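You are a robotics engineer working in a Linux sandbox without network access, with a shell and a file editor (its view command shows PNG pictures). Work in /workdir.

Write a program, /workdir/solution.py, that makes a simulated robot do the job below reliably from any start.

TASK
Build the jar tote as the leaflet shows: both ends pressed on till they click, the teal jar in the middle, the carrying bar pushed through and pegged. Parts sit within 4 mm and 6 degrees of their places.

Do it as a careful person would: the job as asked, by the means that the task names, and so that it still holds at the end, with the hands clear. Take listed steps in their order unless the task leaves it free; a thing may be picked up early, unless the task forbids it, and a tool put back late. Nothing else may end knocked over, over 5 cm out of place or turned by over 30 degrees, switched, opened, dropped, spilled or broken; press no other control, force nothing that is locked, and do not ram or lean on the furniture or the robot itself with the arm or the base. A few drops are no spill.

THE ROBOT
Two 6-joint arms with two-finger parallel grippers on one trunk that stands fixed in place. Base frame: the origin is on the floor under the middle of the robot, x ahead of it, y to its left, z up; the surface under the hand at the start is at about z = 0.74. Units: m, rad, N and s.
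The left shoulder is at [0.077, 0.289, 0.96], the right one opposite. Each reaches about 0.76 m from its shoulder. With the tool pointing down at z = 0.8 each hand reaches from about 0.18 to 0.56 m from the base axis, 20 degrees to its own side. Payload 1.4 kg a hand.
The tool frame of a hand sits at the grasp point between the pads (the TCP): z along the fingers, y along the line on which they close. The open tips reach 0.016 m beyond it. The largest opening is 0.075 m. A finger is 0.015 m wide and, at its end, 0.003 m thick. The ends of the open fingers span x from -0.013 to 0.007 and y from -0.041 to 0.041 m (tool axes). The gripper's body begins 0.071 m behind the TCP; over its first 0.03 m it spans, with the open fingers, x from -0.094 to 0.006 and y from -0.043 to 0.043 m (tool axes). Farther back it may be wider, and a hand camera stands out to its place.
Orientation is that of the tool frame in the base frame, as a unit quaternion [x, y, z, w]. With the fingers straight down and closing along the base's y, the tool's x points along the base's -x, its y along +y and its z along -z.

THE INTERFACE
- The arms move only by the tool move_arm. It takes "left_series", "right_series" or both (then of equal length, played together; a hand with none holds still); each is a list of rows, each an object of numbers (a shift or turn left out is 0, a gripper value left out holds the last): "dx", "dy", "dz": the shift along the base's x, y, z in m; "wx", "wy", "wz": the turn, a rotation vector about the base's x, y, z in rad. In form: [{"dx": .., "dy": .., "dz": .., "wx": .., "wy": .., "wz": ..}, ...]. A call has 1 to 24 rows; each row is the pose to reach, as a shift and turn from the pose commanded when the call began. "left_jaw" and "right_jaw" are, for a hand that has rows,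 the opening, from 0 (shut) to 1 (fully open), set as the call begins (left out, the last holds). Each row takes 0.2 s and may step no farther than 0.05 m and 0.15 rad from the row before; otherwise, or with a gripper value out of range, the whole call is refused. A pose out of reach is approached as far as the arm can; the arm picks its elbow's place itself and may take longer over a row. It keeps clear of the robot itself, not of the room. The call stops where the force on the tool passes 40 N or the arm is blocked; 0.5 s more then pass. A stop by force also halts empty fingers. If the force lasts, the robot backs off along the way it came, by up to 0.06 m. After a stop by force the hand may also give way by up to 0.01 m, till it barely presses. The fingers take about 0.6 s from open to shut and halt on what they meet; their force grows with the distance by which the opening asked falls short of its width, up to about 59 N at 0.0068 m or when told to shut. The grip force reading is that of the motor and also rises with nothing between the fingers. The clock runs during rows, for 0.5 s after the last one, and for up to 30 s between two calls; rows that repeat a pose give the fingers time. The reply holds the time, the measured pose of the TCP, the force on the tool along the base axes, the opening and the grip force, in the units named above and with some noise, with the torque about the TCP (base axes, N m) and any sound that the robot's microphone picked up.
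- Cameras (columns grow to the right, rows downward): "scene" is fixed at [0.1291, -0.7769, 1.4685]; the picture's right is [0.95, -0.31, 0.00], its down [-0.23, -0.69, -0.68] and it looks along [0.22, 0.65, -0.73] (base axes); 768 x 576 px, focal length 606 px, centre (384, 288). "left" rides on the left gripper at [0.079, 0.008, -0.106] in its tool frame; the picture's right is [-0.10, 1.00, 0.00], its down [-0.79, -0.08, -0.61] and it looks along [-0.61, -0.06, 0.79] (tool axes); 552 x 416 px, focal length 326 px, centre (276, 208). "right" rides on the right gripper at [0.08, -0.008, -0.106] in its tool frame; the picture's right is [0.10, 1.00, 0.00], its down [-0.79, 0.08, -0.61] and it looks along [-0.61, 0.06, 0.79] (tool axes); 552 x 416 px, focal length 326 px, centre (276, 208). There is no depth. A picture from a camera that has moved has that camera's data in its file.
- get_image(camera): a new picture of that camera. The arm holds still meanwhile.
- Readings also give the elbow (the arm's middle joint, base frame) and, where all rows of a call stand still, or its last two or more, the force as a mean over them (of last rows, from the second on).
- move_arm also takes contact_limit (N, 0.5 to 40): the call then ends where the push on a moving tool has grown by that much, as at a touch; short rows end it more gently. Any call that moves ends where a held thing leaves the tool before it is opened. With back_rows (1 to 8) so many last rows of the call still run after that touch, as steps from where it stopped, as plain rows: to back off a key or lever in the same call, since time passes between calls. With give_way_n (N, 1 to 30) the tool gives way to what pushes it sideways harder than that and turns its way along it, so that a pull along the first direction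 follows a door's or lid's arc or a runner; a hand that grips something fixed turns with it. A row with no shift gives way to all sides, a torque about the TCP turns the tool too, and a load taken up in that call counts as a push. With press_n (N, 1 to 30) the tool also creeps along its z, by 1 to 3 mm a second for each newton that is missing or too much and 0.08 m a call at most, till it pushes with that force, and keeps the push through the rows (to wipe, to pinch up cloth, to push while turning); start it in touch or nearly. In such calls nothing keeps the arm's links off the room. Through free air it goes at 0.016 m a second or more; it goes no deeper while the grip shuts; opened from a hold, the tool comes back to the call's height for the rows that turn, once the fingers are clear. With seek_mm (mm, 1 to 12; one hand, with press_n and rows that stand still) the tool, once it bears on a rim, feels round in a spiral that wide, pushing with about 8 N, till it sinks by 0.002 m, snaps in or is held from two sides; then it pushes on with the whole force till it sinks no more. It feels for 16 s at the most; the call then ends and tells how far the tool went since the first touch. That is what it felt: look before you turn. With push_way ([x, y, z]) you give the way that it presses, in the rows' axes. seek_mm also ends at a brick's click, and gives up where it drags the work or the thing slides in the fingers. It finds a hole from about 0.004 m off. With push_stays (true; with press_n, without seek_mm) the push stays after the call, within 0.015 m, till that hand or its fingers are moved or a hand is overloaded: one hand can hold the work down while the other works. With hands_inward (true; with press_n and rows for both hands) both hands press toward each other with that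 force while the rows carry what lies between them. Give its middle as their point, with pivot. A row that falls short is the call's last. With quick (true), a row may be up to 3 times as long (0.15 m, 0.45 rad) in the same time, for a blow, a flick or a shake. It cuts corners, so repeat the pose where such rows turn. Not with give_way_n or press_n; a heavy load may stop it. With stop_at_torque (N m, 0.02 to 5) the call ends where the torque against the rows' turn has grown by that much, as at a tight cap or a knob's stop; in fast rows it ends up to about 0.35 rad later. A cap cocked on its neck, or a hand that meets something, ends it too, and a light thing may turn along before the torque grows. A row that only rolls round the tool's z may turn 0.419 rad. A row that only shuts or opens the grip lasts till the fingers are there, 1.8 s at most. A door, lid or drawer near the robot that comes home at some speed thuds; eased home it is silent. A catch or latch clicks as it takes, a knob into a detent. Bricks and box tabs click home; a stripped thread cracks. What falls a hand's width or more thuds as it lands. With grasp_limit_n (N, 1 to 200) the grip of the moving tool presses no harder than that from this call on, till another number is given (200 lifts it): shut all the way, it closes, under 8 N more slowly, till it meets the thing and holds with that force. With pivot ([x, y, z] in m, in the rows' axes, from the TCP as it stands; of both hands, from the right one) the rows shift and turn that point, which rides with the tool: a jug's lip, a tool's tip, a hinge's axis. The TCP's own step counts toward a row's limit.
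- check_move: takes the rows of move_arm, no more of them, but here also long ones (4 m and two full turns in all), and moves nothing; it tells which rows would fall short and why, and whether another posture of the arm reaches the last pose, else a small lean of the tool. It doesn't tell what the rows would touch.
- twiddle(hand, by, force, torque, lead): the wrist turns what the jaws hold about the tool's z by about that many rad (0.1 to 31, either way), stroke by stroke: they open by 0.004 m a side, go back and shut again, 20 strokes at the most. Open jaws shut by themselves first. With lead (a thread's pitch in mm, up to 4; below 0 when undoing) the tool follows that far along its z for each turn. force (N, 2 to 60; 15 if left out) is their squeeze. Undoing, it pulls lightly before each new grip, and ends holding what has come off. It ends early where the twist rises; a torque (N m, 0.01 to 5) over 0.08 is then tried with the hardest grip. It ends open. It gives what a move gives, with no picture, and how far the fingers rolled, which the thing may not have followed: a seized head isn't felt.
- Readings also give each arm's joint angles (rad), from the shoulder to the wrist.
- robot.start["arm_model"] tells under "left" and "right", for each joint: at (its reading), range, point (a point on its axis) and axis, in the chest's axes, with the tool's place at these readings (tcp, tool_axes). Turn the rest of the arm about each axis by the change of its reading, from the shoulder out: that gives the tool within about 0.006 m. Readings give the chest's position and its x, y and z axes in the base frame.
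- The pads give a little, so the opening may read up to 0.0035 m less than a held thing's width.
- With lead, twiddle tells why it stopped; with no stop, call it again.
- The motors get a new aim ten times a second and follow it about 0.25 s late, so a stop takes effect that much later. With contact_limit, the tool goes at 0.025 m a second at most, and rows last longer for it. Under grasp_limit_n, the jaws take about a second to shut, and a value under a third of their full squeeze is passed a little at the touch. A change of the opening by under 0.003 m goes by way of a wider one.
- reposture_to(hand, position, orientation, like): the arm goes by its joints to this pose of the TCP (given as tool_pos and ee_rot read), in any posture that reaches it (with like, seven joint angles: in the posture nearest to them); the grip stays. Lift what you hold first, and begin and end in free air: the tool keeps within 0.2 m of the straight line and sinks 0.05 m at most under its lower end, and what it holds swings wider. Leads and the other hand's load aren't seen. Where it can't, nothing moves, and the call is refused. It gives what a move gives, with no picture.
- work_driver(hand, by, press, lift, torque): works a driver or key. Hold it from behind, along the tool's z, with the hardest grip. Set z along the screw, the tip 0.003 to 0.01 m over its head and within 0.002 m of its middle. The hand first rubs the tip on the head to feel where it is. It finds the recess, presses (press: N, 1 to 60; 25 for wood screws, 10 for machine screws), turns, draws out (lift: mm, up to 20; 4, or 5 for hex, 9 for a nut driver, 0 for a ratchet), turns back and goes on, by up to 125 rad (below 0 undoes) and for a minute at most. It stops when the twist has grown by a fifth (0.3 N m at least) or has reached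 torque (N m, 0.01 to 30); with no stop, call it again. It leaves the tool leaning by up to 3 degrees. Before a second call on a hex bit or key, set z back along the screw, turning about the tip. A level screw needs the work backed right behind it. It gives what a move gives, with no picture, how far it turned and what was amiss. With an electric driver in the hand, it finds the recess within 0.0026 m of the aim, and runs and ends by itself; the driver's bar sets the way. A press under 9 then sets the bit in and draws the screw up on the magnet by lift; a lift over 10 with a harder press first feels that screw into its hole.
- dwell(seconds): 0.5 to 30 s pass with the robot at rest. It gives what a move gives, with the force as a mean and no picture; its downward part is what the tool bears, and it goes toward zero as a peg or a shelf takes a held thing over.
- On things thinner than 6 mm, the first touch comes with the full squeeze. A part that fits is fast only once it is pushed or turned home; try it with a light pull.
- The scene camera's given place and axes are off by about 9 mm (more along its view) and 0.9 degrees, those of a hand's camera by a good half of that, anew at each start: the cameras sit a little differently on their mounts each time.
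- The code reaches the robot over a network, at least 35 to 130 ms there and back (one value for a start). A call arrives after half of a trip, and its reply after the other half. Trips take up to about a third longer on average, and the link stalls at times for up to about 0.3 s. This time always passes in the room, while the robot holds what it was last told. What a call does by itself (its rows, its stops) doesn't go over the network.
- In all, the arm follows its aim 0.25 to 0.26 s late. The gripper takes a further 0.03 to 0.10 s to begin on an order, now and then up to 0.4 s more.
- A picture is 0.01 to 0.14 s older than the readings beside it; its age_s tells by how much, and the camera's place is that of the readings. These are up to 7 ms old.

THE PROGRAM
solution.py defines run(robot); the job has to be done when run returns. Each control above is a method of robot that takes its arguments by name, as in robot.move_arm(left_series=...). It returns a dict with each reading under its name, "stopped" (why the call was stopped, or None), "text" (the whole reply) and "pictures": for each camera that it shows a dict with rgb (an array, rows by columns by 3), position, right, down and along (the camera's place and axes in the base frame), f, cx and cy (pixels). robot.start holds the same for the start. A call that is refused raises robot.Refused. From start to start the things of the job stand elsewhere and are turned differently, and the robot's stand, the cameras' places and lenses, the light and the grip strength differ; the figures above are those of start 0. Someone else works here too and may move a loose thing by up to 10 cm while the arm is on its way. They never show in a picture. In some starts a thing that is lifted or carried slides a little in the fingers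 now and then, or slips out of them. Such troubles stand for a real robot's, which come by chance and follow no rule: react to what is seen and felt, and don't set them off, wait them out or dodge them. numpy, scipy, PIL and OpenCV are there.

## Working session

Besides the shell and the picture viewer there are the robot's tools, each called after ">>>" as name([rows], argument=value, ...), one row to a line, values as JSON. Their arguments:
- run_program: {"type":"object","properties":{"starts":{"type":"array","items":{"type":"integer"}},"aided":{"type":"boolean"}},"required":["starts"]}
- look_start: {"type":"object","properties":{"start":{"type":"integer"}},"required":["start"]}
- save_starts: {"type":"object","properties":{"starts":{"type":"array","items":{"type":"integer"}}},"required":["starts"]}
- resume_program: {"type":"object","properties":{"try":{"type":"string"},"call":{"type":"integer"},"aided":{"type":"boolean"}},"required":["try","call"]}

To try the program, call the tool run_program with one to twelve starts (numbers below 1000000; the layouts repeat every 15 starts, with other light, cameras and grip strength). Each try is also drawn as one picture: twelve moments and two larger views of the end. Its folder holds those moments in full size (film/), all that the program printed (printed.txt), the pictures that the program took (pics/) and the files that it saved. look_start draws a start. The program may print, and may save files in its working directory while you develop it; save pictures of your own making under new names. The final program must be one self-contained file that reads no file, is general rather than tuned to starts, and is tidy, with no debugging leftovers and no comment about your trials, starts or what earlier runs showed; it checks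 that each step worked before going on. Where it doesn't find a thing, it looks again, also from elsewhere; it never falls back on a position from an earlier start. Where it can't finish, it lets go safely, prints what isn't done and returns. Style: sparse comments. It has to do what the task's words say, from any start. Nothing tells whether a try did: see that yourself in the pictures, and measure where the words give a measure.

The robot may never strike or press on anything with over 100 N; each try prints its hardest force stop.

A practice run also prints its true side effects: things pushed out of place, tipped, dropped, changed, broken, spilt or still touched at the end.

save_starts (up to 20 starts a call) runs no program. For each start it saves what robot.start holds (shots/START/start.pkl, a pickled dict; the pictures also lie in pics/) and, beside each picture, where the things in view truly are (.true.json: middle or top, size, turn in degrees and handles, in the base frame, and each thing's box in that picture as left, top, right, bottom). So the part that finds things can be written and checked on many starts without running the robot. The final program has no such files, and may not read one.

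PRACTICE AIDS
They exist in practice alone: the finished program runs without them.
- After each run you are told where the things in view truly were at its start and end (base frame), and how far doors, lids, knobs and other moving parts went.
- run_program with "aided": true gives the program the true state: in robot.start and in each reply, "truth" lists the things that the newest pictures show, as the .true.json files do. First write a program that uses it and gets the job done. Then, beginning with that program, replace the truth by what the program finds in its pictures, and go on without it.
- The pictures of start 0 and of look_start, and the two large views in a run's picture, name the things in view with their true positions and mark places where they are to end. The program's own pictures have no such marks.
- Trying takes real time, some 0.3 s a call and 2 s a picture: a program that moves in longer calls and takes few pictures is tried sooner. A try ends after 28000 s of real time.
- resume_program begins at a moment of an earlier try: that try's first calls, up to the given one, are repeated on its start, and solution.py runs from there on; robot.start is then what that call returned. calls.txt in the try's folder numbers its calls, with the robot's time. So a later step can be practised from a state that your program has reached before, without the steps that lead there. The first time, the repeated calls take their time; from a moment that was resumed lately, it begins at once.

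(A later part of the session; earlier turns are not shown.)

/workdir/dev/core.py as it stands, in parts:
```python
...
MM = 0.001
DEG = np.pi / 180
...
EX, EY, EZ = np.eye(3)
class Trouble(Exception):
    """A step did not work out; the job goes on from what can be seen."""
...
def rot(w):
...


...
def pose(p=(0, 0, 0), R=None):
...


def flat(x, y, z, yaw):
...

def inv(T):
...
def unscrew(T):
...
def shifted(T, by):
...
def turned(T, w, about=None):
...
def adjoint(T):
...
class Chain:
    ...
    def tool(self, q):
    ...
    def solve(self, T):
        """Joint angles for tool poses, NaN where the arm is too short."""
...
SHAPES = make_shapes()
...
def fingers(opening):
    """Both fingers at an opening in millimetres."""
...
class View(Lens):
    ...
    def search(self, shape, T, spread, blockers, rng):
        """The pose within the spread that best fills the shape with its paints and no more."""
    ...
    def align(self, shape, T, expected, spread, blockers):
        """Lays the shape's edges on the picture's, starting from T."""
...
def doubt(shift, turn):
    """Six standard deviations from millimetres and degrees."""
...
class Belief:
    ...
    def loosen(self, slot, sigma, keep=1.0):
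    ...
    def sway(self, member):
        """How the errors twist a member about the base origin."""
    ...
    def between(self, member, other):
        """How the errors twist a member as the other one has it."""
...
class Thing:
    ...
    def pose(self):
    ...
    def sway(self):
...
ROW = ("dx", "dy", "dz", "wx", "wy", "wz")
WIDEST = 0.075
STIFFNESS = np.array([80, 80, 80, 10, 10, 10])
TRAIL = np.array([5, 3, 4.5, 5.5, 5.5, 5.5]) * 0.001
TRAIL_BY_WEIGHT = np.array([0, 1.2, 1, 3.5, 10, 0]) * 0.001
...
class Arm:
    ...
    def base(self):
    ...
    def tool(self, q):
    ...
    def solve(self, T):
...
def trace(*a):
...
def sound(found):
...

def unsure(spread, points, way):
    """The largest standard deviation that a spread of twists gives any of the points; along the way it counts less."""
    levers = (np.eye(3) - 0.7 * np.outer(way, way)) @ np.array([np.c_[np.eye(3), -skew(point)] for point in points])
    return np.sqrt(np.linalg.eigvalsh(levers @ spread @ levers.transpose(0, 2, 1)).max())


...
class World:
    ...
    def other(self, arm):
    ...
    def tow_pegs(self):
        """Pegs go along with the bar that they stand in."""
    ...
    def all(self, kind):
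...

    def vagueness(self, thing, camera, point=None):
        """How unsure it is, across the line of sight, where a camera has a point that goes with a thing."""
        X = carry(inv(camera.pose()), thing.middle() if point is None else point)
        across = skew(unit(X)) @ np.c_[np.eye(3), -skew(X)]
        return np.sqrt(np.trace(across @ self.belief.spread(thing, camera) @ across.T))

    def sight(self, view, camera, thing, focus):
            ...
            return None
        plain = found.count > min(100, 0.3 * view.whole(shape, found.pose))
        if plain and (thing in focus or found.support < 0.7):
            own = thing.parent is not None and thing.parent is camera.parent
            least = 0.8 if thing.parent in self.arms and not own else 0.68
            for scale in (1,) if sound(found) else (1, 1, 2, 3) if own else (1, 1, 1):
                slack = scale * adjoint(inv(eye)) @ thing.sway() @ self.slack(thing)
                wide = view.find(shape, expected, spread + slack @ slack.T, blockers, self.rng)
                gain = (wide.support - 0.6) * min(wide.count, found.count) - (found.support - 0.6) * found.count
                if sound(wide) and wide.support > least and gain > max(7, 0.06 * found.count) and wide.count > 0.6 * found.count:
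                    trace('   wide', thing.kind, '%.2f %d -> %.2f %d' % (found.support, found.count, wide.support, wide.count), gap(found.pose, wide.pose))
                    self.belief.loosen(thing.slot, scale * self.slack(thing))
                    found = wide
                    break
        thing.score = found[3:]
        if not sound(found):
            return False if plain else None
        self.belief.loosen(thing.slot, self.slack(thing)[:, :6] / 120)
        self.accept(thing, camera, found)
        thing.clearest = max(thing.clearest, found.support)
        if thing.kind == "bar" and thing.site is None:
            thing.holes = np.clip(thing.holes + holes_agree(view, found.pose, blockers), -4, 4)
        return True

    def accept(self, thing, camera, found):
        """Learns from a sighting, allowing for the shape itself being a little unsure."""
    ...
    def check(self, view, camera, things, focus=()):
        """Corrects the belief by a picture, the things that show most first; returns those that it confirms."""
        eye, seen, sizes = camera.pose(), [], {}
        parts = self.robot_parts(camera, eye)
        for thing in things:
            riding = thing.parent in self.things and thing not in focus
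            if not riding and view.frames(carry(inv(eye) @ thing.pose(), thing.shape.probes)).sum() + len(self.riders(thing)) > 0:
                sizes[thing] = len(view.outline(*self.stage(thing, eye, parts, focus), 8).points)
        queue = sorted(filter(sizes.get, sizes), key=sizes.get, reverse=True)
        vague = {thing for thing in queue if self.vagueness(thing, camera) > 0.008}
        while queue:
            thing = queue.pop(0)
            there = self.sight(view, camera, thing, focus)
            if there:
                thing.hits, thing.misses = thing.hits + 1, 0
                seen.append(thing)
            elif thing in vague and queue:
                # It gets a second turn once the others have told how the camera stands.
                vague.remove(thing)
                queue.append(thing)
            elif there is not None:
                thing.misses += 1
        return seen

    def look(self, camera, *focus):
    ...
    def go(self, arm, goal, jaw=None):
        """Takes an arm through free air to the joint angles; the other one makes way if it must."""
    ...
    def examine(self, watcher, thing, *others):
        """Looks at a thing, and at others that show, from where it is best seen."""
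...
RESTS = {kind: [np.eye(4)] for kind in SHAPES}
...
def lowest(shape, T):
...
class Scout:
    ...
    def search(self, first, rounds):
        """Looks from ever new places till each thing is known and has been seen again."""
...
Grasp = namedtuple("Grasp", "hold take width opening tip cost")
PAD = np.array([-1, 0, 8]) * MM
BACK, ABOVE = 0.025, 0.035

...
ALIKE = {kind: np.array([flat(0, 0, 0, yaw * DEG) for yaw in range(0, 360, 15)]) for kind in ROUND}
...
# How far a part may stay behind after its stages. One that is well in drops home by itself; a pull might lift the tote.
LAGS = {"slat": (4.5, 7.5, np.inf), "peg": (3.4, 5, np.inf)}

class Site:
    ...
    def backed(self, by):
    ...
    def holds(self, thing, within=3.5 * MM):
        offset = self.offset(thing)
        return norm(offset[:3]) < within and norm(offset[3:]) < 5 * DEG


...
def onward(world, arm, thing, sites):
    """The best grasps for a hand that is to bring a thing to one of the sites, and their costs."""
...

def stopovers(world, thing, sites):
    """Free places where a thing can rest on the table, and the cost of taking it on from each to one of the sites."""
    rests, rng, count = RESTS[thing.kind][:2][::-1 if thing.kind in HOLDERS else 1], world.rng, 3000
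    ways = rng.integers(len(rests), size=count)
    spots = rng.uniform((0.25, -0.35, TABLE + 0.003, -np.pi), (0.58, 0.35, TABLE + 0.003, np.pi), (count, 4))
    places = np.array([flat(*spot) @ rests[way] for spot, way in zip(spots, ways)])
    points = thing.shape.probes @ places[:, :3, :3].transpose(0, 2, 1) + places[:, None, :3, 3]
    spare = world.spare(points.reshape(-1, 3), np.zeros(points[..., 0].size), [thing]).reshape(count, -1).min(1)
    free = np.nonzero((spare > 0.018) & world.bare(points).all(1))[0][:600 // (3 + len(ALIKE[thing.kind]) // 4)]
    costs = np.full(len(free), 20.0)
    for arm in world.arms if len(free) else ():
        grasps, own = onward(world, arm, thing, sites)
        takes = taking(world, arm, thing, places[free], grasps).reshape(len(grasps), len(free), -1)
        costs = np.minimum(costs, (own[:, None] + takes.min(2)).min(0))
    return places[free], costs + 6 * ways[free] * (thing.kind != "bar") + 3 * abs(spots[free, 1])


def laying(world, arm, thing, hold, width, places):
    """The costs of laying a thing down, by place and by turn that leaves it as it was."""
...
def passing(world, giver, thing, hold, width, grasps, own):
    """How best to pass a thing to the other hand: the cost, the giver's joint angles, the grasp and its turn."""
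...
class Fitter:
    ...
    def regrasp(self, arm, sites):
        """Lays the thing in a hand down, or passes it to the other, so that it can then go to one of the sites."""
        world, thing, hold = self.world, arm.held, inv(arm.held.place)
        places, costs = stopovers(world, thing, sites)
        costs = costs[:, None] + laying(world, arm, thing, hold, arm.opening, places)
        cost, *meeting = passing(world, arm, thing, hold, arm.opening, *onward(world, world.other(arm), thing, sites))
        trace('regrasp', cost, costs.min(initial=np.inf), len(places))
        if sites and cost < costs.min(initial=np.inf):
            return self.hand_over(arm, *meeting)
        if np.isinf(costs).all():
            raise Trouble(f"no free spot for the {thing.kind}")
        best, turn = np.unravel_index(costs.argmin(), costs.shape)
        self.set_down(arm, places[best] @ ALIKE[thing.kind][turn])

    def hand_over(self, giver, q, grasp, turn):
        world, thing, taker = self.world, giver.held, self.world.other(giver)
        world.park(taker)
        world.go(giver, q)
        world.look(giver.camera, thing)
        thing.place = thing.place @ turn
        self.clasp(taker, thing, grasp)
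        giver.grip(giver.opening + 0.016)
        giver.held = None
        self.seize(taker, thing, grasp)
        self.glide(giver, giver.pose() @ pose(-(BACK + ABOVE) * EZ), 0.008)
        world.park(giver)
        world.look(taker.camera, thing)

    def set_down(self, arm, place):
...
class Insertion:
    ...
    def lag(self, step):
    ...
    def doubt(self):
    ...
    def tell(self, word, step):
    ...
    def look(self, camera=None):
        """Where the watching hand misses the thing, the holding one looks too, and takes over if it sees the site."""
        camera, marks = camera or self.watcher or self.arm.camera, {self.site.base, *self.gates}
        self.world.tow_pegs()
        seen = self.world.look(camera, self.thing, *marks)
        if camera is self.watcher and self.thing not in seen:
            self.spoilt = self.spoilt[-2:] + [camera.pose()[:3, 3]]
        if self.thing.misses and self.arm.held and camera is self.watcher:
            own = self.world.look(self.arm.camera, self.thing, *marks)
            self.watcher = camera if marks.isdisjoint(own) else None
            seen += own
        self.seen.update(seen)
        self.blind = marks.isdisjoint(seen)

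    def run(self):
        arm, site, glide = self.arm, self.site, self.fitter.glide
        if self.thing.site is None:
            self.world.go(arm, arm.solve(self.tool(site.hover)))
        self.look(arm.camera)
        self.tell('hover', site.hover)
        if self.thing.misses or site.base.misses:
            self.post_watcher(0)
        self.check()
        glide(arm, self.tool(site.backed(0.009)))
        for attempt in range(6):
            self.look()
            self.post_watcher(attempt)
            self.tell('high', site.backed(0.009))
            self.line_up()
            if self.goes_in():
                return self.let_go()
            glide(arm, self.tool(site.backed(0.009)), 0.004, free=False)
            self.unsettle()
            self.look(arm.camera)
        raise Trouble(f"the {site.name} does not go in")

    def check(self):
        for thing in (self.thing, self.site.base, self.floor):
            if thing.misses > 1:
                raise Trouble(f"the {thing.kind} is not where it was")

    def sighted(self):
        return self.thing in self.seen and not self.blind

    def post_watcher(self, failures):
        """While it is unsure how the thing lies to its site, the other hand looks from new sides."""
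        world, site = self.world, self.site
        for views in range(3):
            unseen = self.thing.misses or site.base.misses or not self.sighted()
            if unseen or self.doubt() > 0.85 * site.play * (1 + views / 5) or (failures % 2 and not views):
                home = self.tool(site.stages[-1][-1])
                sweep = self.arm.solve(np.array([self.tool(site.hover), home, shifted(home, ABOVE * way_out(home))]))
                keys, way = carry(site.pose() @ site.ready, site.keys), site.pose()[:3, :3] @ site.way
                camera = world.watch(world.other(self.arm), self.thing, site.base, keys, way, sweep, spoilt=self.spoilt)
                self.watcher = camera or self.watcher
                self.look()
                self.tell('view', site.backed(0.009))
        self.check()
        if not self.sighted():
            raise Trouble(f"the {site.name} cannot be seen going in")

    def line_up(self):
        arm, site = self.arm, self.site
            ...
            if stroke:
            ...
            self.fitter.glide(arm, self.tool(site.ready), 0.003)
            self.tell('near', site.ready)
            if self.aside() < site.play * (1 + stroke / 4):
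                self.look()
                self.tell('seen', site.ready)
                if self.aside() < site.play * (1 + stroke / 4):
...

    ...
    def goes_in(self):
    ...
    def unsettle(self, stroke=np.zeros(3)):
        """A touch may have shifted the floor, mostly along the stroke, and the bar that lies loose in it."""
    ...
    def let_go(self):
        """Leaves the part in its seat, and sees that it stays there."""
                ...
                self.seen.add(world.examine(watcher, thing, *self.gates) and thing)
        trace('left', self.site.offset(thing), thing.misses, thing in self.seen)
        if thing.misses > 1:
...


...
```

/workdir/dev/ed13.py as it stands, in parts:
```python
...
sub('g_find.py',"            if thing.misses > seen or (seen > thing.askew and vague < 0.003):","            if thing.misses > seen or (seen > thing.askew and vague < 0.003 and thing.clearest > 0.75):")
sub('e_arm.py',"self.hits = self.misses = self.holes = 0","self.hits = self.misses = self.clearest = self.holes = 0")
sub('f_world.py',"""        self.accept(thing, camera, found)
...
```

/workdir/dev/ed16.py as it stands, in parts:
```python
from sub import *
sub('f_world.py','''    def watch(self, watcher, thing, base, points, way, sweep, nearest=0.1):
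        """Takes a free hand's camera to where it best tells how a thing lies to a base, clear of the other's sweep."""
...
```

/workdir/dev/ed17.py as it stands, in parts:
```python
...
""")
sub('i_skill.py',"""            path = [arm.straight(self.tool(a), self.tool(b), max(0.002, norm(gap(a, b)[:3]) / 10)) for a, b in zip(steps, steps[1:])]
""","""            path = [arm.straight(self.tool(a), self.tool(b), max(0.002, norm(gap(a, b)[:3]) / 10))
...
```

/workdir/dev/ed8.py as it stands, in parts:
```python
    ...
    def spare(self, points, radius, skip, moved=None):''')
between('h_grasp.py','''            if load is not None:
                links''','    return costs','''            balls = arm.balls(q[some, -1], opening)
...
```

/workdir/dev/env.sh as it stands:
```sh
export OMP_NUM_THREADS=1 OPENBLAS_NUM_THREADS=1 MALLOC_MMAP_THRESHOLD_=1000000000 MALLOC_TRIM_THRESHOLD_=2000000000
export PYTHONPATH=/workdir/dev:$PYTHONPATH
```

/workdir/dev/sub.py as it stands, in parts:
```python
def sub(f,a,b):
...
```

```bash
cd /workdir/dev; . ./env.sh; cat > t_lu2.py <<'EOF'
import re,sys,glob,collections,numpy as np
D=collections.defaultdict(list)
for run in sys.argv[1:]:
    kind=None; k=0
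    for l in open('/workdir/runs/%s/live.txt'%run):
        m=re.search(r'\] plan (\D+?) [\d.i]',l)
        if m: kind=m[1]
        m=re.search(r'^\[(\d+).*?\]\s+(near|in|high|seen|view|hover) (\[\[.*?\]\])',l)
        if m:
            v=np.array(eval(m[3])); ax=0 if 'bar' in kind else 2; sg=-1 if 'bar' in kind else 1
            if m[2]=='high': k=0; D[kind.split()[-1],'high'].append(((sg*v[:,ax]).max(),run,m[1]))
            if m[2]=='near': D[kind.split()[-1],'near%d'%min(k,1)].append(((sg*v[:,ax]).max(),run,m[1])); k+=1
for k in sorted(D):
    a=sorted(D[k]); print(k,len(a),np.percentile([x[0] for x in a],[50,90,99]).round(1),[(float(x[0]),x[1][9:],x[2]) for x in a[-4:]])
EOF
python t_lu2.py $(cd ../runs; ls -d 034_* 035_* 036_* 038_*); cut -c1-190 ../runs/038_start250/live.txt | sed -n 12,90p
```

```text
('bar', 'high') 51 [0.1 2.8 5.9] [(4.3, '236', '355'), (4.9, '237', '362'), (5.1, '242', '353'), (6.7, '226', '380')]
('bar', 'near0') 51 [0.4 2.5 4.4] [(2.9, '245', '438'), (3.7, '242', '331'), (3.8, '215', '382'), (5.1, '242', '354')]
('bar', 'near1') 76 [0.7 2.3 3.1] [(2.8, '228', '364'), (2.9, '228', '362'), (3.0, '228', '360'), (3.3, '239', '373')]
('end', 'high') 120 [-0.5  1.5  5.4] [(4.3, '245', '338'), (4.5, '216', '330'), (5.6, '225', '360'), (13.8, '222', '329')]
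('end', 'near0') 120 [-0.4  1.   1.7] [(1.7, '226', '87'), (1.7, '233', '325'), (1.7, '237', '42'), (2.7, '236', '46')]
('end', 'near1') 256 [0.  1.2 3.6] [(3.6, '220', '78'), (3.6, '220', '80'), (4.7, '214', '392'), (5.0, '220', '75')]
('jar', 'high') 112 [-1.4 -0.2  0.5] [(0.3, '220', '238'), (0.3, '229', '288'), (0.5, '244', '270'), (0.9, '223', '244')]
('jar', 'near0') 112 [-1.5 -0.2  1.6] [(0.7, '224', '277'), (1.0, '234', '250'), (1.7, '236', '250'), (2.4, '214', '271')]
('jar', 'near1') 51 [-0.7  0.4  1.3] [(0.7, '241', '305'), (0.8, '254', '229'), (1.0, '225', '245'), (1.6, '232', '221')]
('peg', 'high') 96 [0.2 2.  3.2] [(3.1, '229', '437'), (3.2, '230', '449'), (3.2, '241', '427'), (3.3, '225', '424')]
('peg', 'near0') 96 [0.2 1.4 2.9] [(2.3, '225', '469'), (2.5, '219', '511'), (2.7, '223', '419'), (6.4, '252', '376')]
('peg', 'near1') 143 [0.5 1.6 3.5] [(2.9, '227', '395'), (3.4, '214', '454'), (3.5, '223', '382'), (3.5, '242', '402')]
('slat', 'high') 149 [-0.1  1.8  4.5] [(3.7, '242', '128'), (4.4, '226', '148'), (4.6, '240', '204'), (11.8, '237', '118')]
('slat', 'near0') 149 [0.  1.2 2.5] [(2.0, '242', '189'), (2.3, '242', '160'), (2.6, '241', '130'), (4.3, '228', '140')]
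('slat', 'near1') 44 [0.3 1.8 2.7] [(1.8, '246', '172'), (2.3, '214', '208'), (2.7, '217', '139'), (2.7, '217', '142')]
[8 t17 c9] found block [ 0.35 -0.4   0.75] [-0. -0.  1.] 1.01 0.87 91 merit 0.12 0
[8 t17 c9] found peg [ 0.3  -0.47  0.77] [-0.  0.  1.] 1.01 0.66 32 merit 0.12 0
[27 t52 c14] lacking [] 0.44 (np.float64(0.6750000000000004), np.float64(-0.02999999999999936))
[27 t52 c14] == checkpoint 
[27 t52 c14] holes 4 [ 0. -0.  1.]
[27 t52 c14] plan end 0.9986 left [  0.   0. 146.] [ 0.77  0.   -0.64] tip 0
[29 t57 c14] look left end+*0.96/1.0/169 end+0.95/1.0/99
[29 t57 c14] confirm [-0.21  1.72  1.08]
[31 t59 c15] look left sta+0.83/0.8/14 end+*0.93/1.0/274 end+0.95/1.0/66
[31 t59 c15] confirm [-1.06 -0.01  0.5 ]
[32 t62 c15] at grasp [-0.4 -1.4 -0.3 -0.2  0.1  0.1]
[33 t63 c15] width 0.0434
[35 t66 c15] look left end+*0.94/1.0/291 end+0.86/0.5/16
[35 t66 c15] hold [-1.1  0.2 -1.1 -0.1 -0.4  0. ]
[35 t66 c15] == checkpoint 0
[35 t66 c15] holes 4 [ 0. -0.  1.]
[38 t74 c15] look left flo?* end+*0.94/1.0/290
[38 t74 c15]    hover [[-6.6, -1.7, -6.7], [-6.7, -1.8, -7.2]] tilt [-0.7  1.3  0.1] sd 1.95  F [-4.3  5.1 -1.4]
[40 t77 c16] look left flo?* end+*0.91/1.0/290
[40 t77 c16] watch 46 [0.32 0.33 0.33 0.34]
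[44 t88 c17] look right flo+*0.94/0.7/271 sla+0.96/0.9/32 sla+0.99/0.7/50 bar+0.86/0.9/136 end+*0.95/1.0/222
[44 t88 c17]    view [[-5.8, -1.7, -6.4], [-5.8, -1.7, -6.6]] tilt [-0.2  1.3 -0. ] sd 0.32  F [ 4.3 -3.9 -0.6]
[44 t88 c17]    high [[-5.8, -1.7, -6.4], [-5.8, -1.7, -6.6]] tilt [-0.2  1.3 -0. ] sd 0.32  F [ 4.3 -3.9 -0.6]
[45 t91 c17]    near [[-2.2, -0.5, -0.9], [-2.2, -0.5, -0.8]] tilt [0.1 0.5 0.1] sd 1.06  F [ 3.9 -3.4  0.2]
[47 t94 c17]    near [[-0.8, -0.2, 0.9], [-0.8, -0.2, 0.9]] tilt [-0.   0.1  0. ] sd 1.21  F [ 0.9 -1.3  1.2]
[48 t94 c18] look right flo+*0.94/0.6/284 sla+0.95/0.8/28 sla+0.96/0.7/44 bar+0.87/0.9/135 end+*0.95/1.0/219
[48 t94 c18]    seen [[-1.6, 0.9, 0.8], [-1.6, 0.9, 0.9]] tilt [0.1 0.2 0.1] sd 0.30  F [ 0.9 -1.3  1.2]
[50 t98 c18]    near [[-2.5, -2.7, -1.8], [-2.4, -2.7, -2.1]] tilt [-0.5  0.4 -0.2] sd 0.68  F [-2.   0.8 -1.6]
[52 t101 c18]    near [[-1.2, -1.1, -4.8], [-1.3, -1.1, -4.9]] tilt [-0.1  0.1  0.2] sd 1.04  F [ 1.8 -0.7  0.1]
[53 t101 c18] look right flo+*0.95/0.7/285 sla+0.95/0.8/27 sla+0.99/0.9/14 bar+0.86/0.9/134 end+*0.97/1.0/231
[53 t101 c18]    seen [[-1.4, -0.1, -5.1], [-1.5, -0.1, -5.1]] tilt [-0.   0.2  0.2] sd 0.27  F [ 1.8 -0.7  0.1]
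[54 t103 c18]    in [[0.5, -0.1, 1.6], [0.5, -0.1, 1.5]] tilt [-0.1 -0.  -0.1] sd 0.56  F [0.  1.2 0.9]
[55 t105 c18]    >>  snap 
[55 t105 c18]    press 4 [[-1.7, -0.1, -0.9], [-1.7, -0.1, -0.9]] tilt [-0.   0.4  0. ] sd 0.71  F [ 3.9 -4.   1.3]
[59 t110 c19] look left flo?* end+*0.98/1.0/196
[60 t110 c19] look right flo+*0.94/0.6/290 sla+0.96/0.9/27 sla+0.99/0.9/103 bar+0.88/0.9/134 end+*0.95/1.0/210
[60 t110 c19] left [ 0.  0. -0.  0.  0.  0.] 0 True
[60 t110 c19] == checkpoint 1
[60 t110 c19] holes 4 [ 0. -0.  1.]
[60 t110 c19] plan end 0.2896 left [  0.   0. 146.] [ 0.5   0.   -0.87] tip 0
[65 t127 c20] look left end+*0.95/1.0/229
[65 t127 c20] confirm [-0.4   0.43 -0.25]
[67 t130 c20] look left sta+0.90/0.5/15 end+*0.98/1.0/300
[67 t130 c20] confirm [-0.79 -0.41 -0.27]
[71 t136 c20] at grasp [-3.2  0.4 -3.1 -0.   0.6  0.1]
[72 t138 c20] width 0.0434
[74 t141 c20]    wide end 0.45 328 -> 0.92 301 [ -0.8 -15.2   6.1   0.3  -0.   -0. ]
[74 t141 c20] look left end+*0.92/1.0/301
[74 t141 c20] hold [ 2.3  0.1 12.2 -0.1 -0.5  0. ]
[74 t141 c20] == checkpoint 2
[74 t141 c20] holes 4 [ 0. -0.  1.]
[75 t144 c20]    >> stopped in row 11 (left hand): the held thing left the tool; the commanded pose is now the measured one {'stopped in row 11 (left hand)': 'the held thing left the tool; t
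[75 t144 c20] TROUBLE the left arm was stopped: stopped in row 11 (left hand): the held thing left the tool; the commanded pose is now the measured one
[75 t144 c20] == checkpoint 3
[75 t144 c20] lost end [0.45 0.05 0.92]
[78 t149 c21]    wide slat 0.33 72 -> 0.70 72 [ 7.7  6.3  8.7 -0.1 -8.1  6. ]
[88 t175 c31]    wide slat 0.63 90 -> 0.77 89 [-0.2  1.   1.4 -0.1  3.1 -1.7]
[93 t191 c37]    wide slat 0.80 117 -> 0.88 115 [-5.3 -3.7 -4.   0.1 -0.5  0.3]
[93 t191 c38] found end [0.59 0.06 0.77] [-0.95 -0.32 -0.03] 1.01 0.95 113 merit 0.10 1
[95 t199 c39] watch 285 [0.54 0.54 0.55 0.64]
[98 t205 c40] look left flo+*0.84/0.5/333 sla-0.41/0.3/74 bar+0.68/0.4/40 sta+0.87/0.7/358 end+*1.00/1.0/110
[98 t205 c40] watch 258 [0.49 0.56 0.59 0.61]
[100 t211 c41] look left flo+*0.91/0.6/311 sla-0.55/0.4/87 sla+0.88/0.9/54 bar+0.93/0.3/15 sta+0.92/0.7/152 end+*0.99/1.0/196
[100 t211 c41] verified end 2 0 0.3312 [0.59 0.06 0.77] [-0.94 -0.33 -0.03]
[100 t211 c41] holes 4 [ 0. -0.  1.]
[100 t211 c44] plan end 9.163 left [ 0. 48.  8.] [ 0.   -0.94  0.34] tip 0
[103 t222 c44] look left sla?0.40/0.4/45 sla+0.91/0.8/32 sta+0.83/0.8/274 end+*0.88/0.9/143
[103 t222 c44] confirm [-0.52  0.92  0.07]
[105 t224 c45] look left sla?0.28/0.2/41 sla+0.93/0.8/22 sta+0.80/0.7/309 end+*0.93/0.9/145
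[105 t224 c45] confirm [-0.23  0.28 -0.03]
[106 t227 c45] at grasp [ 0.1 -1.3  0.4 -0.2 -0.3  0.1]
[107 t228 c45] width 0.0155
[109 t231 c45] look left sla+0.97/0.8/43 sta+0.79/0.9/321 end-*0.30/0.9/162
[109 t231 c45] hold [ 0.5  0.  -0.8 -0.   0.1  0. ]
[109 t231 c45] == checkpoint 4
[109 t231 c45] lost slat [ 0.63 -0.09  0.75]
[114 t247 c46] look right flo+0.91/0.6/472 sla+*1.01/0.8/126 sla+*1.00/0.7/108 sla+*1.00/0.8/105 bar+*0.90/0.9/122 jar+1.00/0.9/68 peg+0.94/0.7/31 sta+0.93/0.8/47 tea+0.89/0.8/64 jar+0.86/0.
[116 t252 c47] look right flo+0.96/0.6/338 sla+*1.00/0.8/127 sla+*0.98/0.8/96 sla+*0.99/0.8/102 bar+*1.04/0.9/38 sta+0.92/0.9/196 end?0.18/0.9/52
[116 t252 c49] found slat [ 0.64 -0.09  0.75] [0.01 1.   0.02] 0.95 0.79 122 merit 0.12 0.25
```

```bash
cd /workdir/dev; . ./env.sh; cut -c1-200 ../runs/038_start250/live.txt | sed -n 91,150p; python looks.py 038_start250 560 105 109 114 $(grep -n "confirm" ../runs/038_start250/live.txt | sed -n 7,9p | sed 's/.*\[\([0-9]*\) t.*/\1/')
```

```text
[116 t252 c50] watch 107 [0.79 0.97 1.08 1.16]
[119 t261 c50] look right flo+*0.94/0.6/319 sla+0.84/0.8/95 bar+0.97/0.8/169 sla+*0.99/0.8/107
[119 t261 c50] watch 122 [0.71 0.73 0.74 0.75]
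[123 t273 c51] look right flo+*0.91/0.8/284 sla+0.92/0.9/186 bar+0.94/0.5/105 sla+*1.00/0.9/199
[123 t273 c51] verified slat 2 0 0.3914 [ 0.64 -0.09  0.75] [0. 1. 0.]
[123 t273 c51] holes 4 [ 0. -0.  1.]
[123 t273 c53] regrasp 3.25 inf 93
[128 t288 c53] look left end+*0.72/0.8/140
[131 t295 c53] look right end-*0.13/0.9/245
[131 t295 c53] confirm [ 0.69 -0.97 -1.67]
[132 t297 c53] TROUBLE the end is not where it was
[132 t297 c53] == checkpoint 5
[132 t297 c53] holes 4 [ 0. -0.  1.]
[132 t297 c55] regrasp 3.25 inf 80
[136 t308 c55] look left end+*0.65/0.9/140
[139 t315 c56] look right end-*0.06/0.9/223
[139 t315 c56] confirm [ 0.25 -1.51 -0.6 ]
[140 t316 c56] TROUBLE the end is not where it was
[140 t316 c56] == checkpoint 6
[140 t316 c56] holes 4 [ 0. -0.  1.]
[140 t316 c57] regrasp 3.25 inf 69
[144 t329 c57]    wide end 0.49 141 -> 0.79 151 [ -1.2 -18.1  -7.2   1.9  -0.6  -0.3]
[144 t329 c58] look left end+*0.79/0.9/151
[147 t335 c58] look right end-*0.19/0.9/245
[147 t335 c58] confirm [-0.04 -0.82 -1.68]
[148 t337 c58] TROUBLE the end is not where it was
[148 t337 c58] == checkpoint 7
[148 t337 c58] holes 4 [ 0. -0.  1.]
[148 t337 c60] regrasp 3.25 inf 88
[152 t348 c60] look left end+*0.80/0.9/162
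[155 t354 c60]    wide end 0.27 232 -> 0.94 242 [13.1  7.3  0.9 -0.1  5.4 10.3]
[155 t354 c60] look right end+*0.94/0.9/242
[155 t354 c60] confirm [-1.12 -8.4  -2.37]
[157 t358 c61] look right end-*0.47/0.8/296
[157 t358 c61] confirm [ 1.32 -0.38 -0.2 ]
[158 t363 c61] TROUBLE the end is not where it was
[158 t363 c61] == checkpoint 8
[158 t363 c61] holes 4 [ 0. -0.  1.]
[158 t363 c62] regrasp 15 inf 78
[158 t363 c62] TROUBLE no free spot for the end
[158 t363 c62] == checkpoint 9
[158 t363 c62] holes 4 [ 0. -0.  1.]
[158 t363 c63] regrasp 15 inf 79
[158 t363 c63] TROUBLE no free spot for the end
[158 t363 c63] == checkpoint 10
[158 t363 c63] holes 4 [ 0. -0.  1.]
[158 t363 c64] regrasp 15 inf 97
[158 t363 c64] TROUBLE no free spot for the end
[158 t363 c65] regrasp 15 inf 71
[158 t363 c65] TROUBLE no free spot for the end
[160 t373 c65] UNDONE ['end', 'lower slat', 'lower slat', 'upper slat', 'upper slat', 'jar', 'teal jar', 'jar', "bar's first end", 'peg', 'peg'] troubles 8 MB 203
```

View /workdir/dev/m1.png

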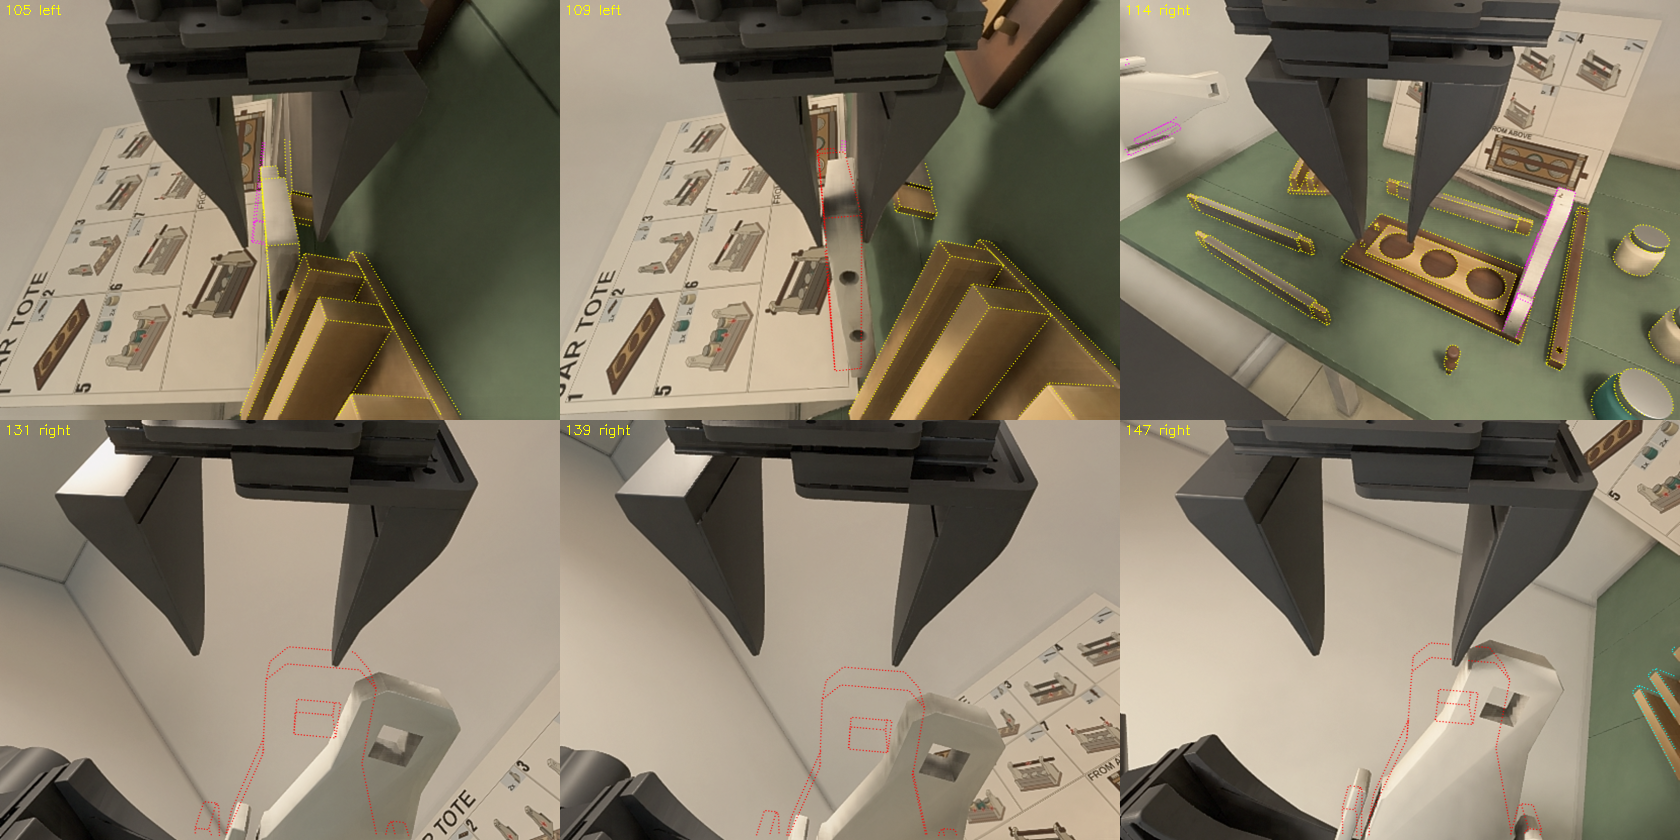

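```bash
cd /workdir; cp -r src src_037; cd dev; . ./env.sh; cat > ed18.py <<'EOF'
from sub import *
# sweep
sub('h_grasp.py','PAD = np.array([-1, 0, 8]) * MM\n','')
sub('e_arm.py','WIDEST = 0.075\n','WIDEST = 0.075\nPAD = np.array([-1, 0, 8]) * MM\n')
sub('f_world.py','''def unsure(spread''','''def backing(found):
    return (found.support - 0.6) * found.count


def unsure(spread''')
sub('f_world.py','''                gain = (wide.support - 0.6) * min(wide.count, found.count) - (found.support - 0.6) * found.count
''','''                gain = backing(wide._replace(count=min(wide.count, found.count))) - backing(found)
''')
sub('f_world.py','''                    found = wide
                    break
        thing.score''','''                    found = wide
                    break
        moves = self.shifts(thing, found) if plain else []
        if moves:
            slack = adjoint(inv(eye)) @ thing.sway() @ self.slack(thing) / 2
            starts = (found.pose if sound(found) else expected) @ np.array(moves)
            fits = [view.align(shape, start, start, spread + slack @ slack.T, blockers) for start in starts]
            best = np.argmax([backing(fit) for fit in fits])
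            if sound(fits[best]) and fits[best].support > 0.68 and backing(fits[best]) > 5 + max(backing(found), backing(fits[0])):
                trace('   swept', thing.kind, '%.2f %d -> %.2f %d' % (found.support, found.count, fits[best].support, fits[best].count), unscrew(moves[best]))
                thing.place, found = thing.place @ moves[best], fits[best]
                self.belief.loosen(thing.slot, self.slack(thing))
        thing.score''')
sub('f_world.py','''    def vagueness(''','''    def shifts(self, thing, found):
        """Moves, in its own frame, that a search may overlook: a bar's along its edges, and a swing in the fingers."""
        if thing.kind == "bar" and thing.site and sound(found):
            return [pose(x * MM * EX) for x in sorted(range(-20, 21, 4), key=abs)]
        if thing.parent in self.arms and not sound(found):
            return [inv(thing.place) @ turned(thing.place, 1.5 * k * DEG * EY, PAD) for k in sorted(range(-20, 21), key=abs)]
        return []

    def vagueness(''')
sub('f_world.py','''        while queue:
            thing = queue.pop(0)
''','''        while queue:
            self.tow_pegs()
            thing = queue.pop(0)
''')
sub('i_skill.py','''        self.world.tow_pegs()
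''','')
# pegs
sub('h_grasp.py','"peg": (3.4, 5, np.inf)}','"peg": (3.4, 5, 6.5)}')
sub('h_grasp.py','''        offset = self.offset(thing)
        return norm''','''        """A peg is judged apart from how far the bar has slid."""
        offset = self.offset(thing) * (self.kind != "peg", 1, 1, 1, 1, 1)
        return norm''')
between('i_skill.py','''    def run(self):''','''    def sighted(self)''','''    def run(self):
        arm, site = self.arm, self.site
        if self.thing.site is None:
            self.world.go(arm, arm.solve(self.tool(site.hover)))
        self.look(arm.camera)
        self.tell('hover', site.hover)
        if self.thing.misses or site.base.misses:
            self.post_watcher(0)
        self.check()
        trail = arm.trail.copy()
        try:
            self.fit()
        except Trouble:
            # What the arm has learnt while it touched something does not hold in free air.
            arm.trail = trail
            self.back_off()
            raise
        self.let_go()

    def fit(self):
        arm, site, glide = self.arm, self.site, self.fitter.glide
        glide(arm, self.tool(site.backed(0.009)))
        for attempt in range(6):
            self.look()
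            self.post_watcher(attempt)
            self.tell('high', site.backed(0.009))
            self.line_up()
            if self.goes_in():
                return
            glide(arm, self.tool(site.backed(0.009)), 0.004, free=False)
            self.unsettle()
            self.look(arm.camera)
        raise Trouble(f"the {site.name} does not go in")

    def back_off(self):
        arm, site = self.arm, self.site
        self.unsettle()
        if self.thing.site is None and arm.opening > 0.004:
            back = site.pose()[:3, :3] @ site.way * np.clip(-self.lag(site.hover), 0.012, 0.06)
            self.fitter.glide(arm, shifted(arm.pose(), back), 0.004, free=False)

    def check(self):
        for thing in (self.thing, self.site.base, self.floor):
            if thing.misses > 1:
                raise Trouble(f"the {thing.kind} is not where it was")
        if self.site.kind == "peg" and abs((inv(self.floor.pose()) @ self.site.pose())[0, 3]) < 0.1275:
            raise Trouble("the bar's hole lies under the end")

''')
sub('i_skill.py','''        world, site = self.world, self.site
        for views in range(3):
            unseen = self.thing.misses or site.base.misses or not self.sighted()
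            if unseen or self.doubt() > 0.85 * site.play * (1 + views / 5) or (failures % 2 and not views):
''','''        world, site = self.world, self.site
        afresh = failures % 2 or (site.kind == "peg" and not self.watcher)
        for views in range(3):
            unseen = self.thing.misses or site.base.misses or not self.sighted()
            if unseen or self.doubt() > 0.85 * site.play * (1 + views / 5) or (afresh and not views):
''')
sub('i_skill.py','''            self.tell('near', site.ready)
''','''            self.tell('near', site.ready)
            if self.lag(site.ready) > 0.007:
                raise Trouble(f"something is in the {site.name}'s way")
''')
sub('i_skill.py','''        trace('left', self.site''','''        for bar in world.all("bar") if self.site.name in ("bar", "peg") else ():
            world.belief.loosen(bar.slot, world.slack(bar) / 2)
            world.examine(arm, bar, thing, *world.all("end"))
            trace('bar at', bar.place[:3, 3] / MM, bar.misses)
        trace('left', self.site''')
# letting go where nothing lies flat
sub('h_grasp.py','''def stopovers(world, thing, sites):
    """Free places where a thing can rest on the table, and the cost of taking it on from each to one of the sites."""
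''','''def stopovers(world, thing, sites, tilt=0):
    """Free places where a thing can be let go on the table, and the cost of taking it on from each to one of the sites."""
''')
sub('h_grasp.py','''    places = np.array([flat(*spot) @ rests[way] for spot, way in zip(spots, ways)])
''','''    rests = [pose(R=rot(rng.normal(size=3) * tilt)) @ rests[way] for way in ways]
    places = np.array([flat(*spot) @ shifted(rest, -lowest(thing.shape, rest) * EZ) for spot, rest in zip(spots, rests)])
''')
between('i_skill.py','''        places, costs = stopovers(world, thing, sites)''','''    def hand_over''','''        cost, *meeting = passing(world, arm, thing, hold, arm.opening, *onward(world, world.other(arm), thing, sites))
        for tilt in (0, 0.2, 0.4, 0.8):
            places, costs = stopovers(world, thing, sites, tilt)
            costs = costs[:, None] + laying(world, arm, thing, hold, arm.opening, places)
            trace('regrasp', tilt, cost, costs.min(initial=np.inf), len(places))
            if sites and cost < costs.min(initial=np.inf):
                return self.hand_over(arm, *meeting)
            if np.isfinite(costs).any():
                best, turn = np.unravel_index(costs.argmin(), costs.shape)
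                return self.set_down(arm, places[best] @ ALIKE[thing.kind][turn])
        raise Trouble(f"no free spot for the {thing.kind}")

''')
EOF
python ed18.py && python build.py && python t_fit37.py 254 405 418 436 441 456; python t_fit37.py 252 393 494 497 514 537; python - <<'EOF'
from core import *
for k,r in RESTS.items(): print(k,[round(lowest(SHAPES[k],x)*1e3,2) for x in r])
EOF
```

```text
2671 lines
418 ['floor', 'end', 'bar'] bar x 1.4 sd 4.3 ends at top [np.float64(115.1), np.float64(-114.6)] [ 0.42 -0.08  0.75] [-0.01 -1.  ]
436 ['end', 'bar', 'end', 'floor'] bar x 10.0 sd 1.8 ends at top [np.float64(113.6), np.float64(-115.5)] [ 0.42 -0.08  0.75] [-0. -1.]
441 ['floor', 'bar', 'end', 'end'] bar x 10.6 sd 0.5 ends at top [np.float64(115.2), np.float64(-114.7)] [ 0.42 -0.08  0.75] [ 0. -1.]
456 ['floor', 'bar', 'end', 'end'] bar x 10.7 sd 0.5 ends at top [np.float64(115.0), np.float64(-114.6)] [ 0.42 -0.08  0.75] [ 0. -1.]
494 ['floor', 'bar', 'end'] bar x 0.9 sd 0.4 ends at top [np.float64(114.9), np.float64(-116.0)] [0.32 0.02 0.75] [-0.39 -0.92]
497 ['floor', 'bar', 'end', 'end'] bar x -0.6 sd 0.4 ends at top [np.float64(108.6), np.float64(-108.1)] [0.32 0.03 0.75] [-0.42 -0.91]
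514 ['end', 'end', 'bar', 'floor'] bar x -7.4 sd 0.8 ends at top [np.float64(115.0), np.float64(-111.4)] [0.32 0.02 0.75] [-0.4  -0.92]
537 ['floor', 'bar', 'end', 'end'] bar x -6.9 sd 0.3 ends at top [np.float64(117.0), np.float64(-116.7)] [0.32 0.03 0.75] [-0.39 -0.92]
floor [np.float64(0.0)]
end [np.float64(0.0), np.float64(0.1)]
slat [np.float64(0.0), np.float64(0.1)]
bar [np.float64(0.1), np.float64(0.1)]
peg [np.float64(0.0), np.float64(0.1), np.float64(0.0)]
stand [np.float64(0.0)]
block [np.float64(0.0)]
full stand [np.float64(0.0)]
jar [np.float64(0.0), np.float64(0.0), np.float64(0.0)]
teal jar [np.float64(0.0), np.float64(0.0), np.float64(0.0)]
```

View /workdir/dev/m1.png

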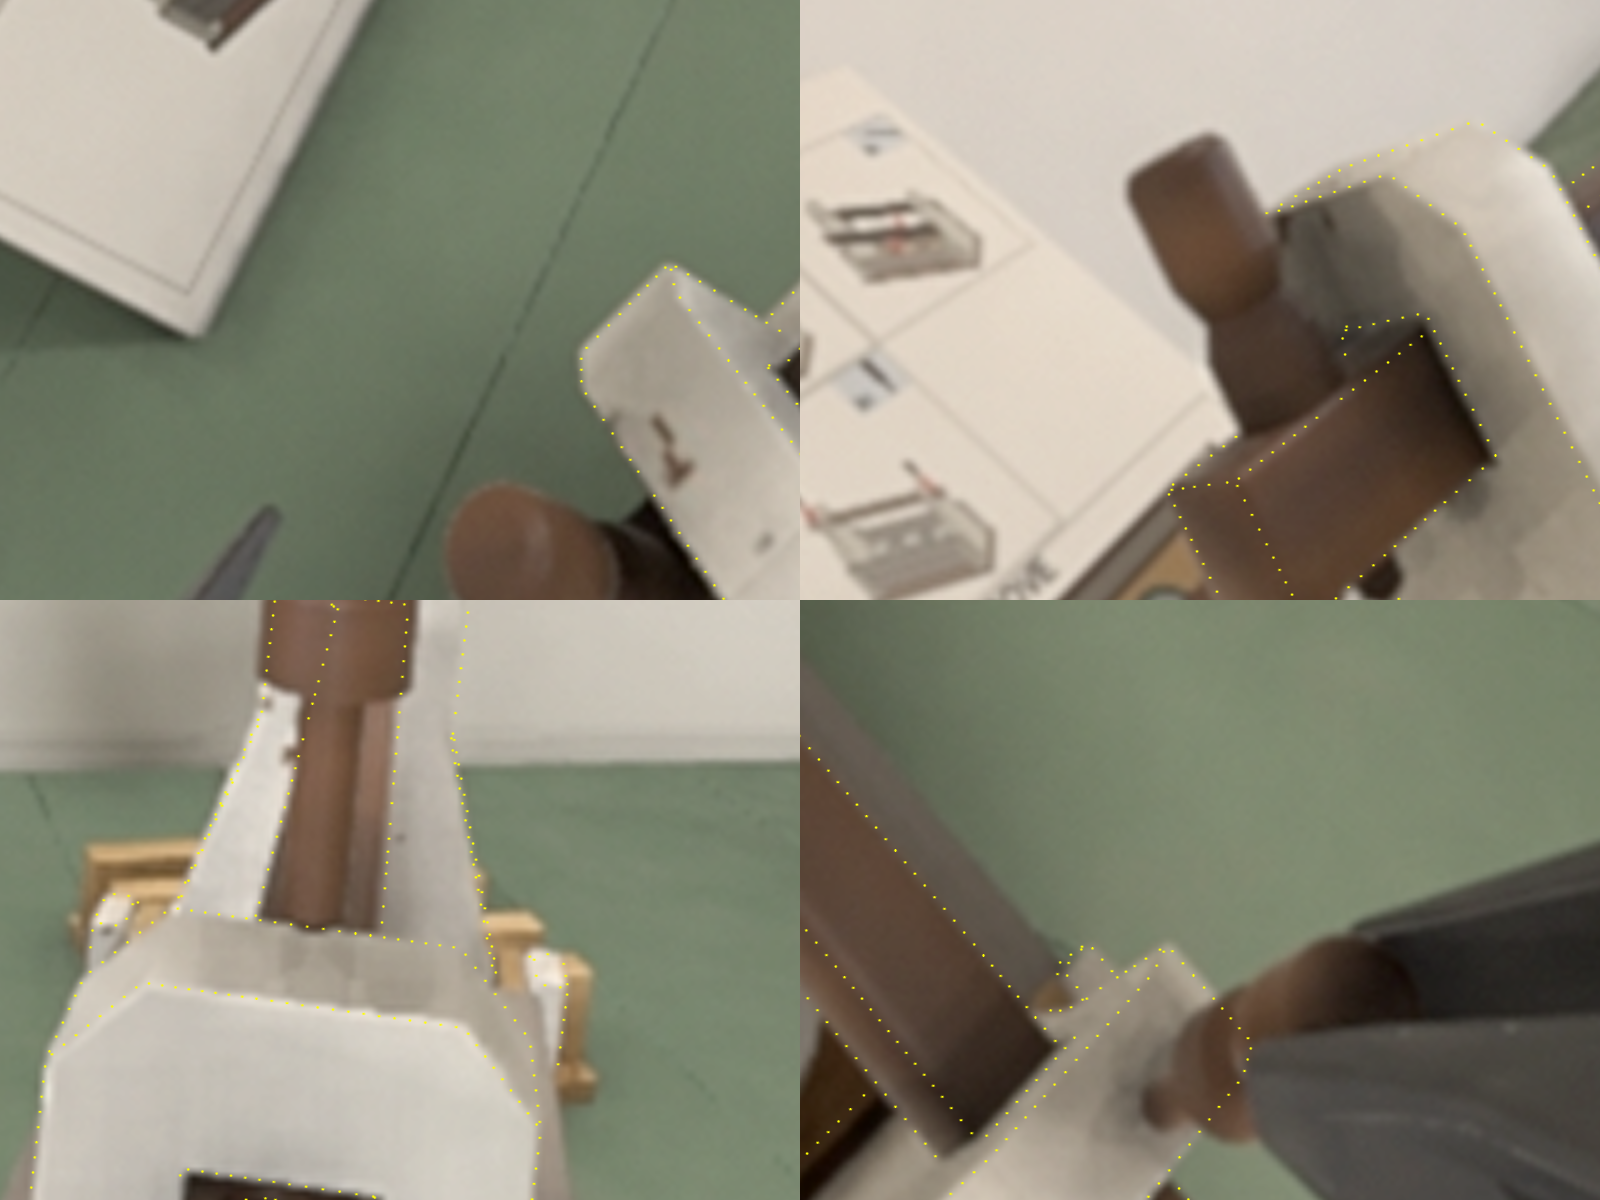

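```bash
cd /workdir/dev; ls ../runs/038_start250/ck*; echo /workdir/runs/038_start250/ck123.pkl > resume.txt; sed -n 120,126p ../runs/038_start250/calls.txt | cut -c1-100; cat ../solution.py | head -8
```

```text
../runs/038_start250/ck109.pkl
../runs/038_start250/ck132.pkl
../runs/038_start250/ck140.pkl
../runs/038_start250/ck148.pkl
../runs/038_start250/ck158.pkl
../runs/038_start250/ck27.pkl
../runs/038_start250/ck35.pkl
../runs/038_start250/ck60.pkl
../runs/038_start250/ck74.pkl
../runs/038_start250/ck75.pkl
120 266.1 s move_arm
121 270.7 s move_arm
122 273.0 s move_arm
123 273.1 s get_image
124 279.9 s move_arm
125 281.6 s move_arm
126 286.2 s move_arm
import sys; sys.path.insert(0,'/workdir/dev')
import harness
from harness import *
import resource,traceback
PLAN={}
def run(robot):
    bot,J=begin(robot); st=int(os.getcwd().split('start')[-1])
    if J is None:
```

>>> resume_program(try="038_start250", call=123, aided=true)

```text
start 250: the program crashed; ended at 272 s after 0 calls; force stops 0; side effects: tt end1 is still touched; picture: runs/039_start250/film.png
truly, at the start (base frame, m): tote floor middle [0.422, -0.079, 0.751], turned -91.0 degrees; turned peg middle [0.296, -0.146, 0.766], turned 76.0 degrees; turned peg middle [0.299, -0.476, 0.766], turned -126.0 degrees; side slat middle [0.552, -0.05, 0.754], turned 93.0 degrees; side slat middle [0.616, -0.087, 0.754], turned -95.0 degrees; side slat middle [0.287, 0.134, 0.754], turned -93.0 degrees; side slat middle [0.354, 0.225, 0.754], turned -87.0 degrees; painted jar middle [0.57, -0.322, 0.77], turned 25.0 degrees; painted jar middle [0.34, -0.313, 0.77], turned 63.0 degrees; painted jar middle [0.452, -0.367, 0.77], turned -31.0 degrees; carrying bar middle [0.505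, -0.246, 0.748], turned 1.0 degrees; tote end middle [0.524, 0.238, 0.833], turned -62.0 degrees; tote end middle [0.557, 0.176, 0.833], turned -62.0 degrees; slotted stand middle [0.54, 0.207, 0.758], turned -62.0 degrees; peg block middle [0.345, -0.405, 0.754], turned -90.0 degrees
truly, at the end (base frame, m): tote floor middle [0.422, -0.079, 0.751], turned -91.0 degrees; turned peg middle [0.296, -0.146, 0.766], turned 76.0 degrees; turned peg middle [0.299, -0.476, 0.766], turned -126.0 degrees; side slat middle [0.553, -0.05, 0.754], turned 93.0 degrees; side slat middle [0.63, -0.089, 0.746], turned -96.0 degrees; side slat middle [0.287, 0.134, 0.754], turned -93.0 degrees; side slat middle [0.354, 0.225, 0.754], turned -87.0 degrees; painted jar middle [0.57, -0.322, 0.77], turned 25.0 degrees; painted jar middle [0.34, -0.313, 0.77], turned 63.0 degrees; painted jar middle [0.452, -0.367, 0.77], turned -31.0 degrees; carrying bar middle [0.505, -0.246, 0.748], turned 1.0 degrees; tote end middle [0.421, -0.194, 0.839], turned -91.0 degrees; tote end middle [0.359, 0.302, 0.948], turned -91.0 degrees; leaflet middle [0.775, -0.042, 0.873], turned -90.0 degrees; slotted stand middle [0.54, 0.204, 0.758], turned -65.0 degrees; peg block middle [0.345, -0.405, 0.754], turned -90.0 degrees
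Traceback (most recent call last):
  File "solution.py", line 7, in run
    bot,J=begin(robot); st=int(os.getcwd().split('start')[-1])
          ~~~~~^^^^^^^
  File "/workdir/dev/harness.py", line 66, in begin
    bot,state=pickle.load(open(open('/workdir/dev/resume.txt').read().strip(),'rb')); n=bot.n; bot.__init__(robot); bot.n=n; B=bot; mend(state)
                          ~~~~^^^^^^^^^^^^^^^^^^^^^^^^^^^^^^^^^^^^^^^^^^^^^^^^^^^^^
FileNotFoundError: [Errno 2] No such file or directory: '/workdir/runs/038_start250/ck123.pkl'
```

```bash
cd /workdir/dev; echo /workdir/runs/038_start250/ck109.pkl > resume.txt
```

```text
(no output)
```

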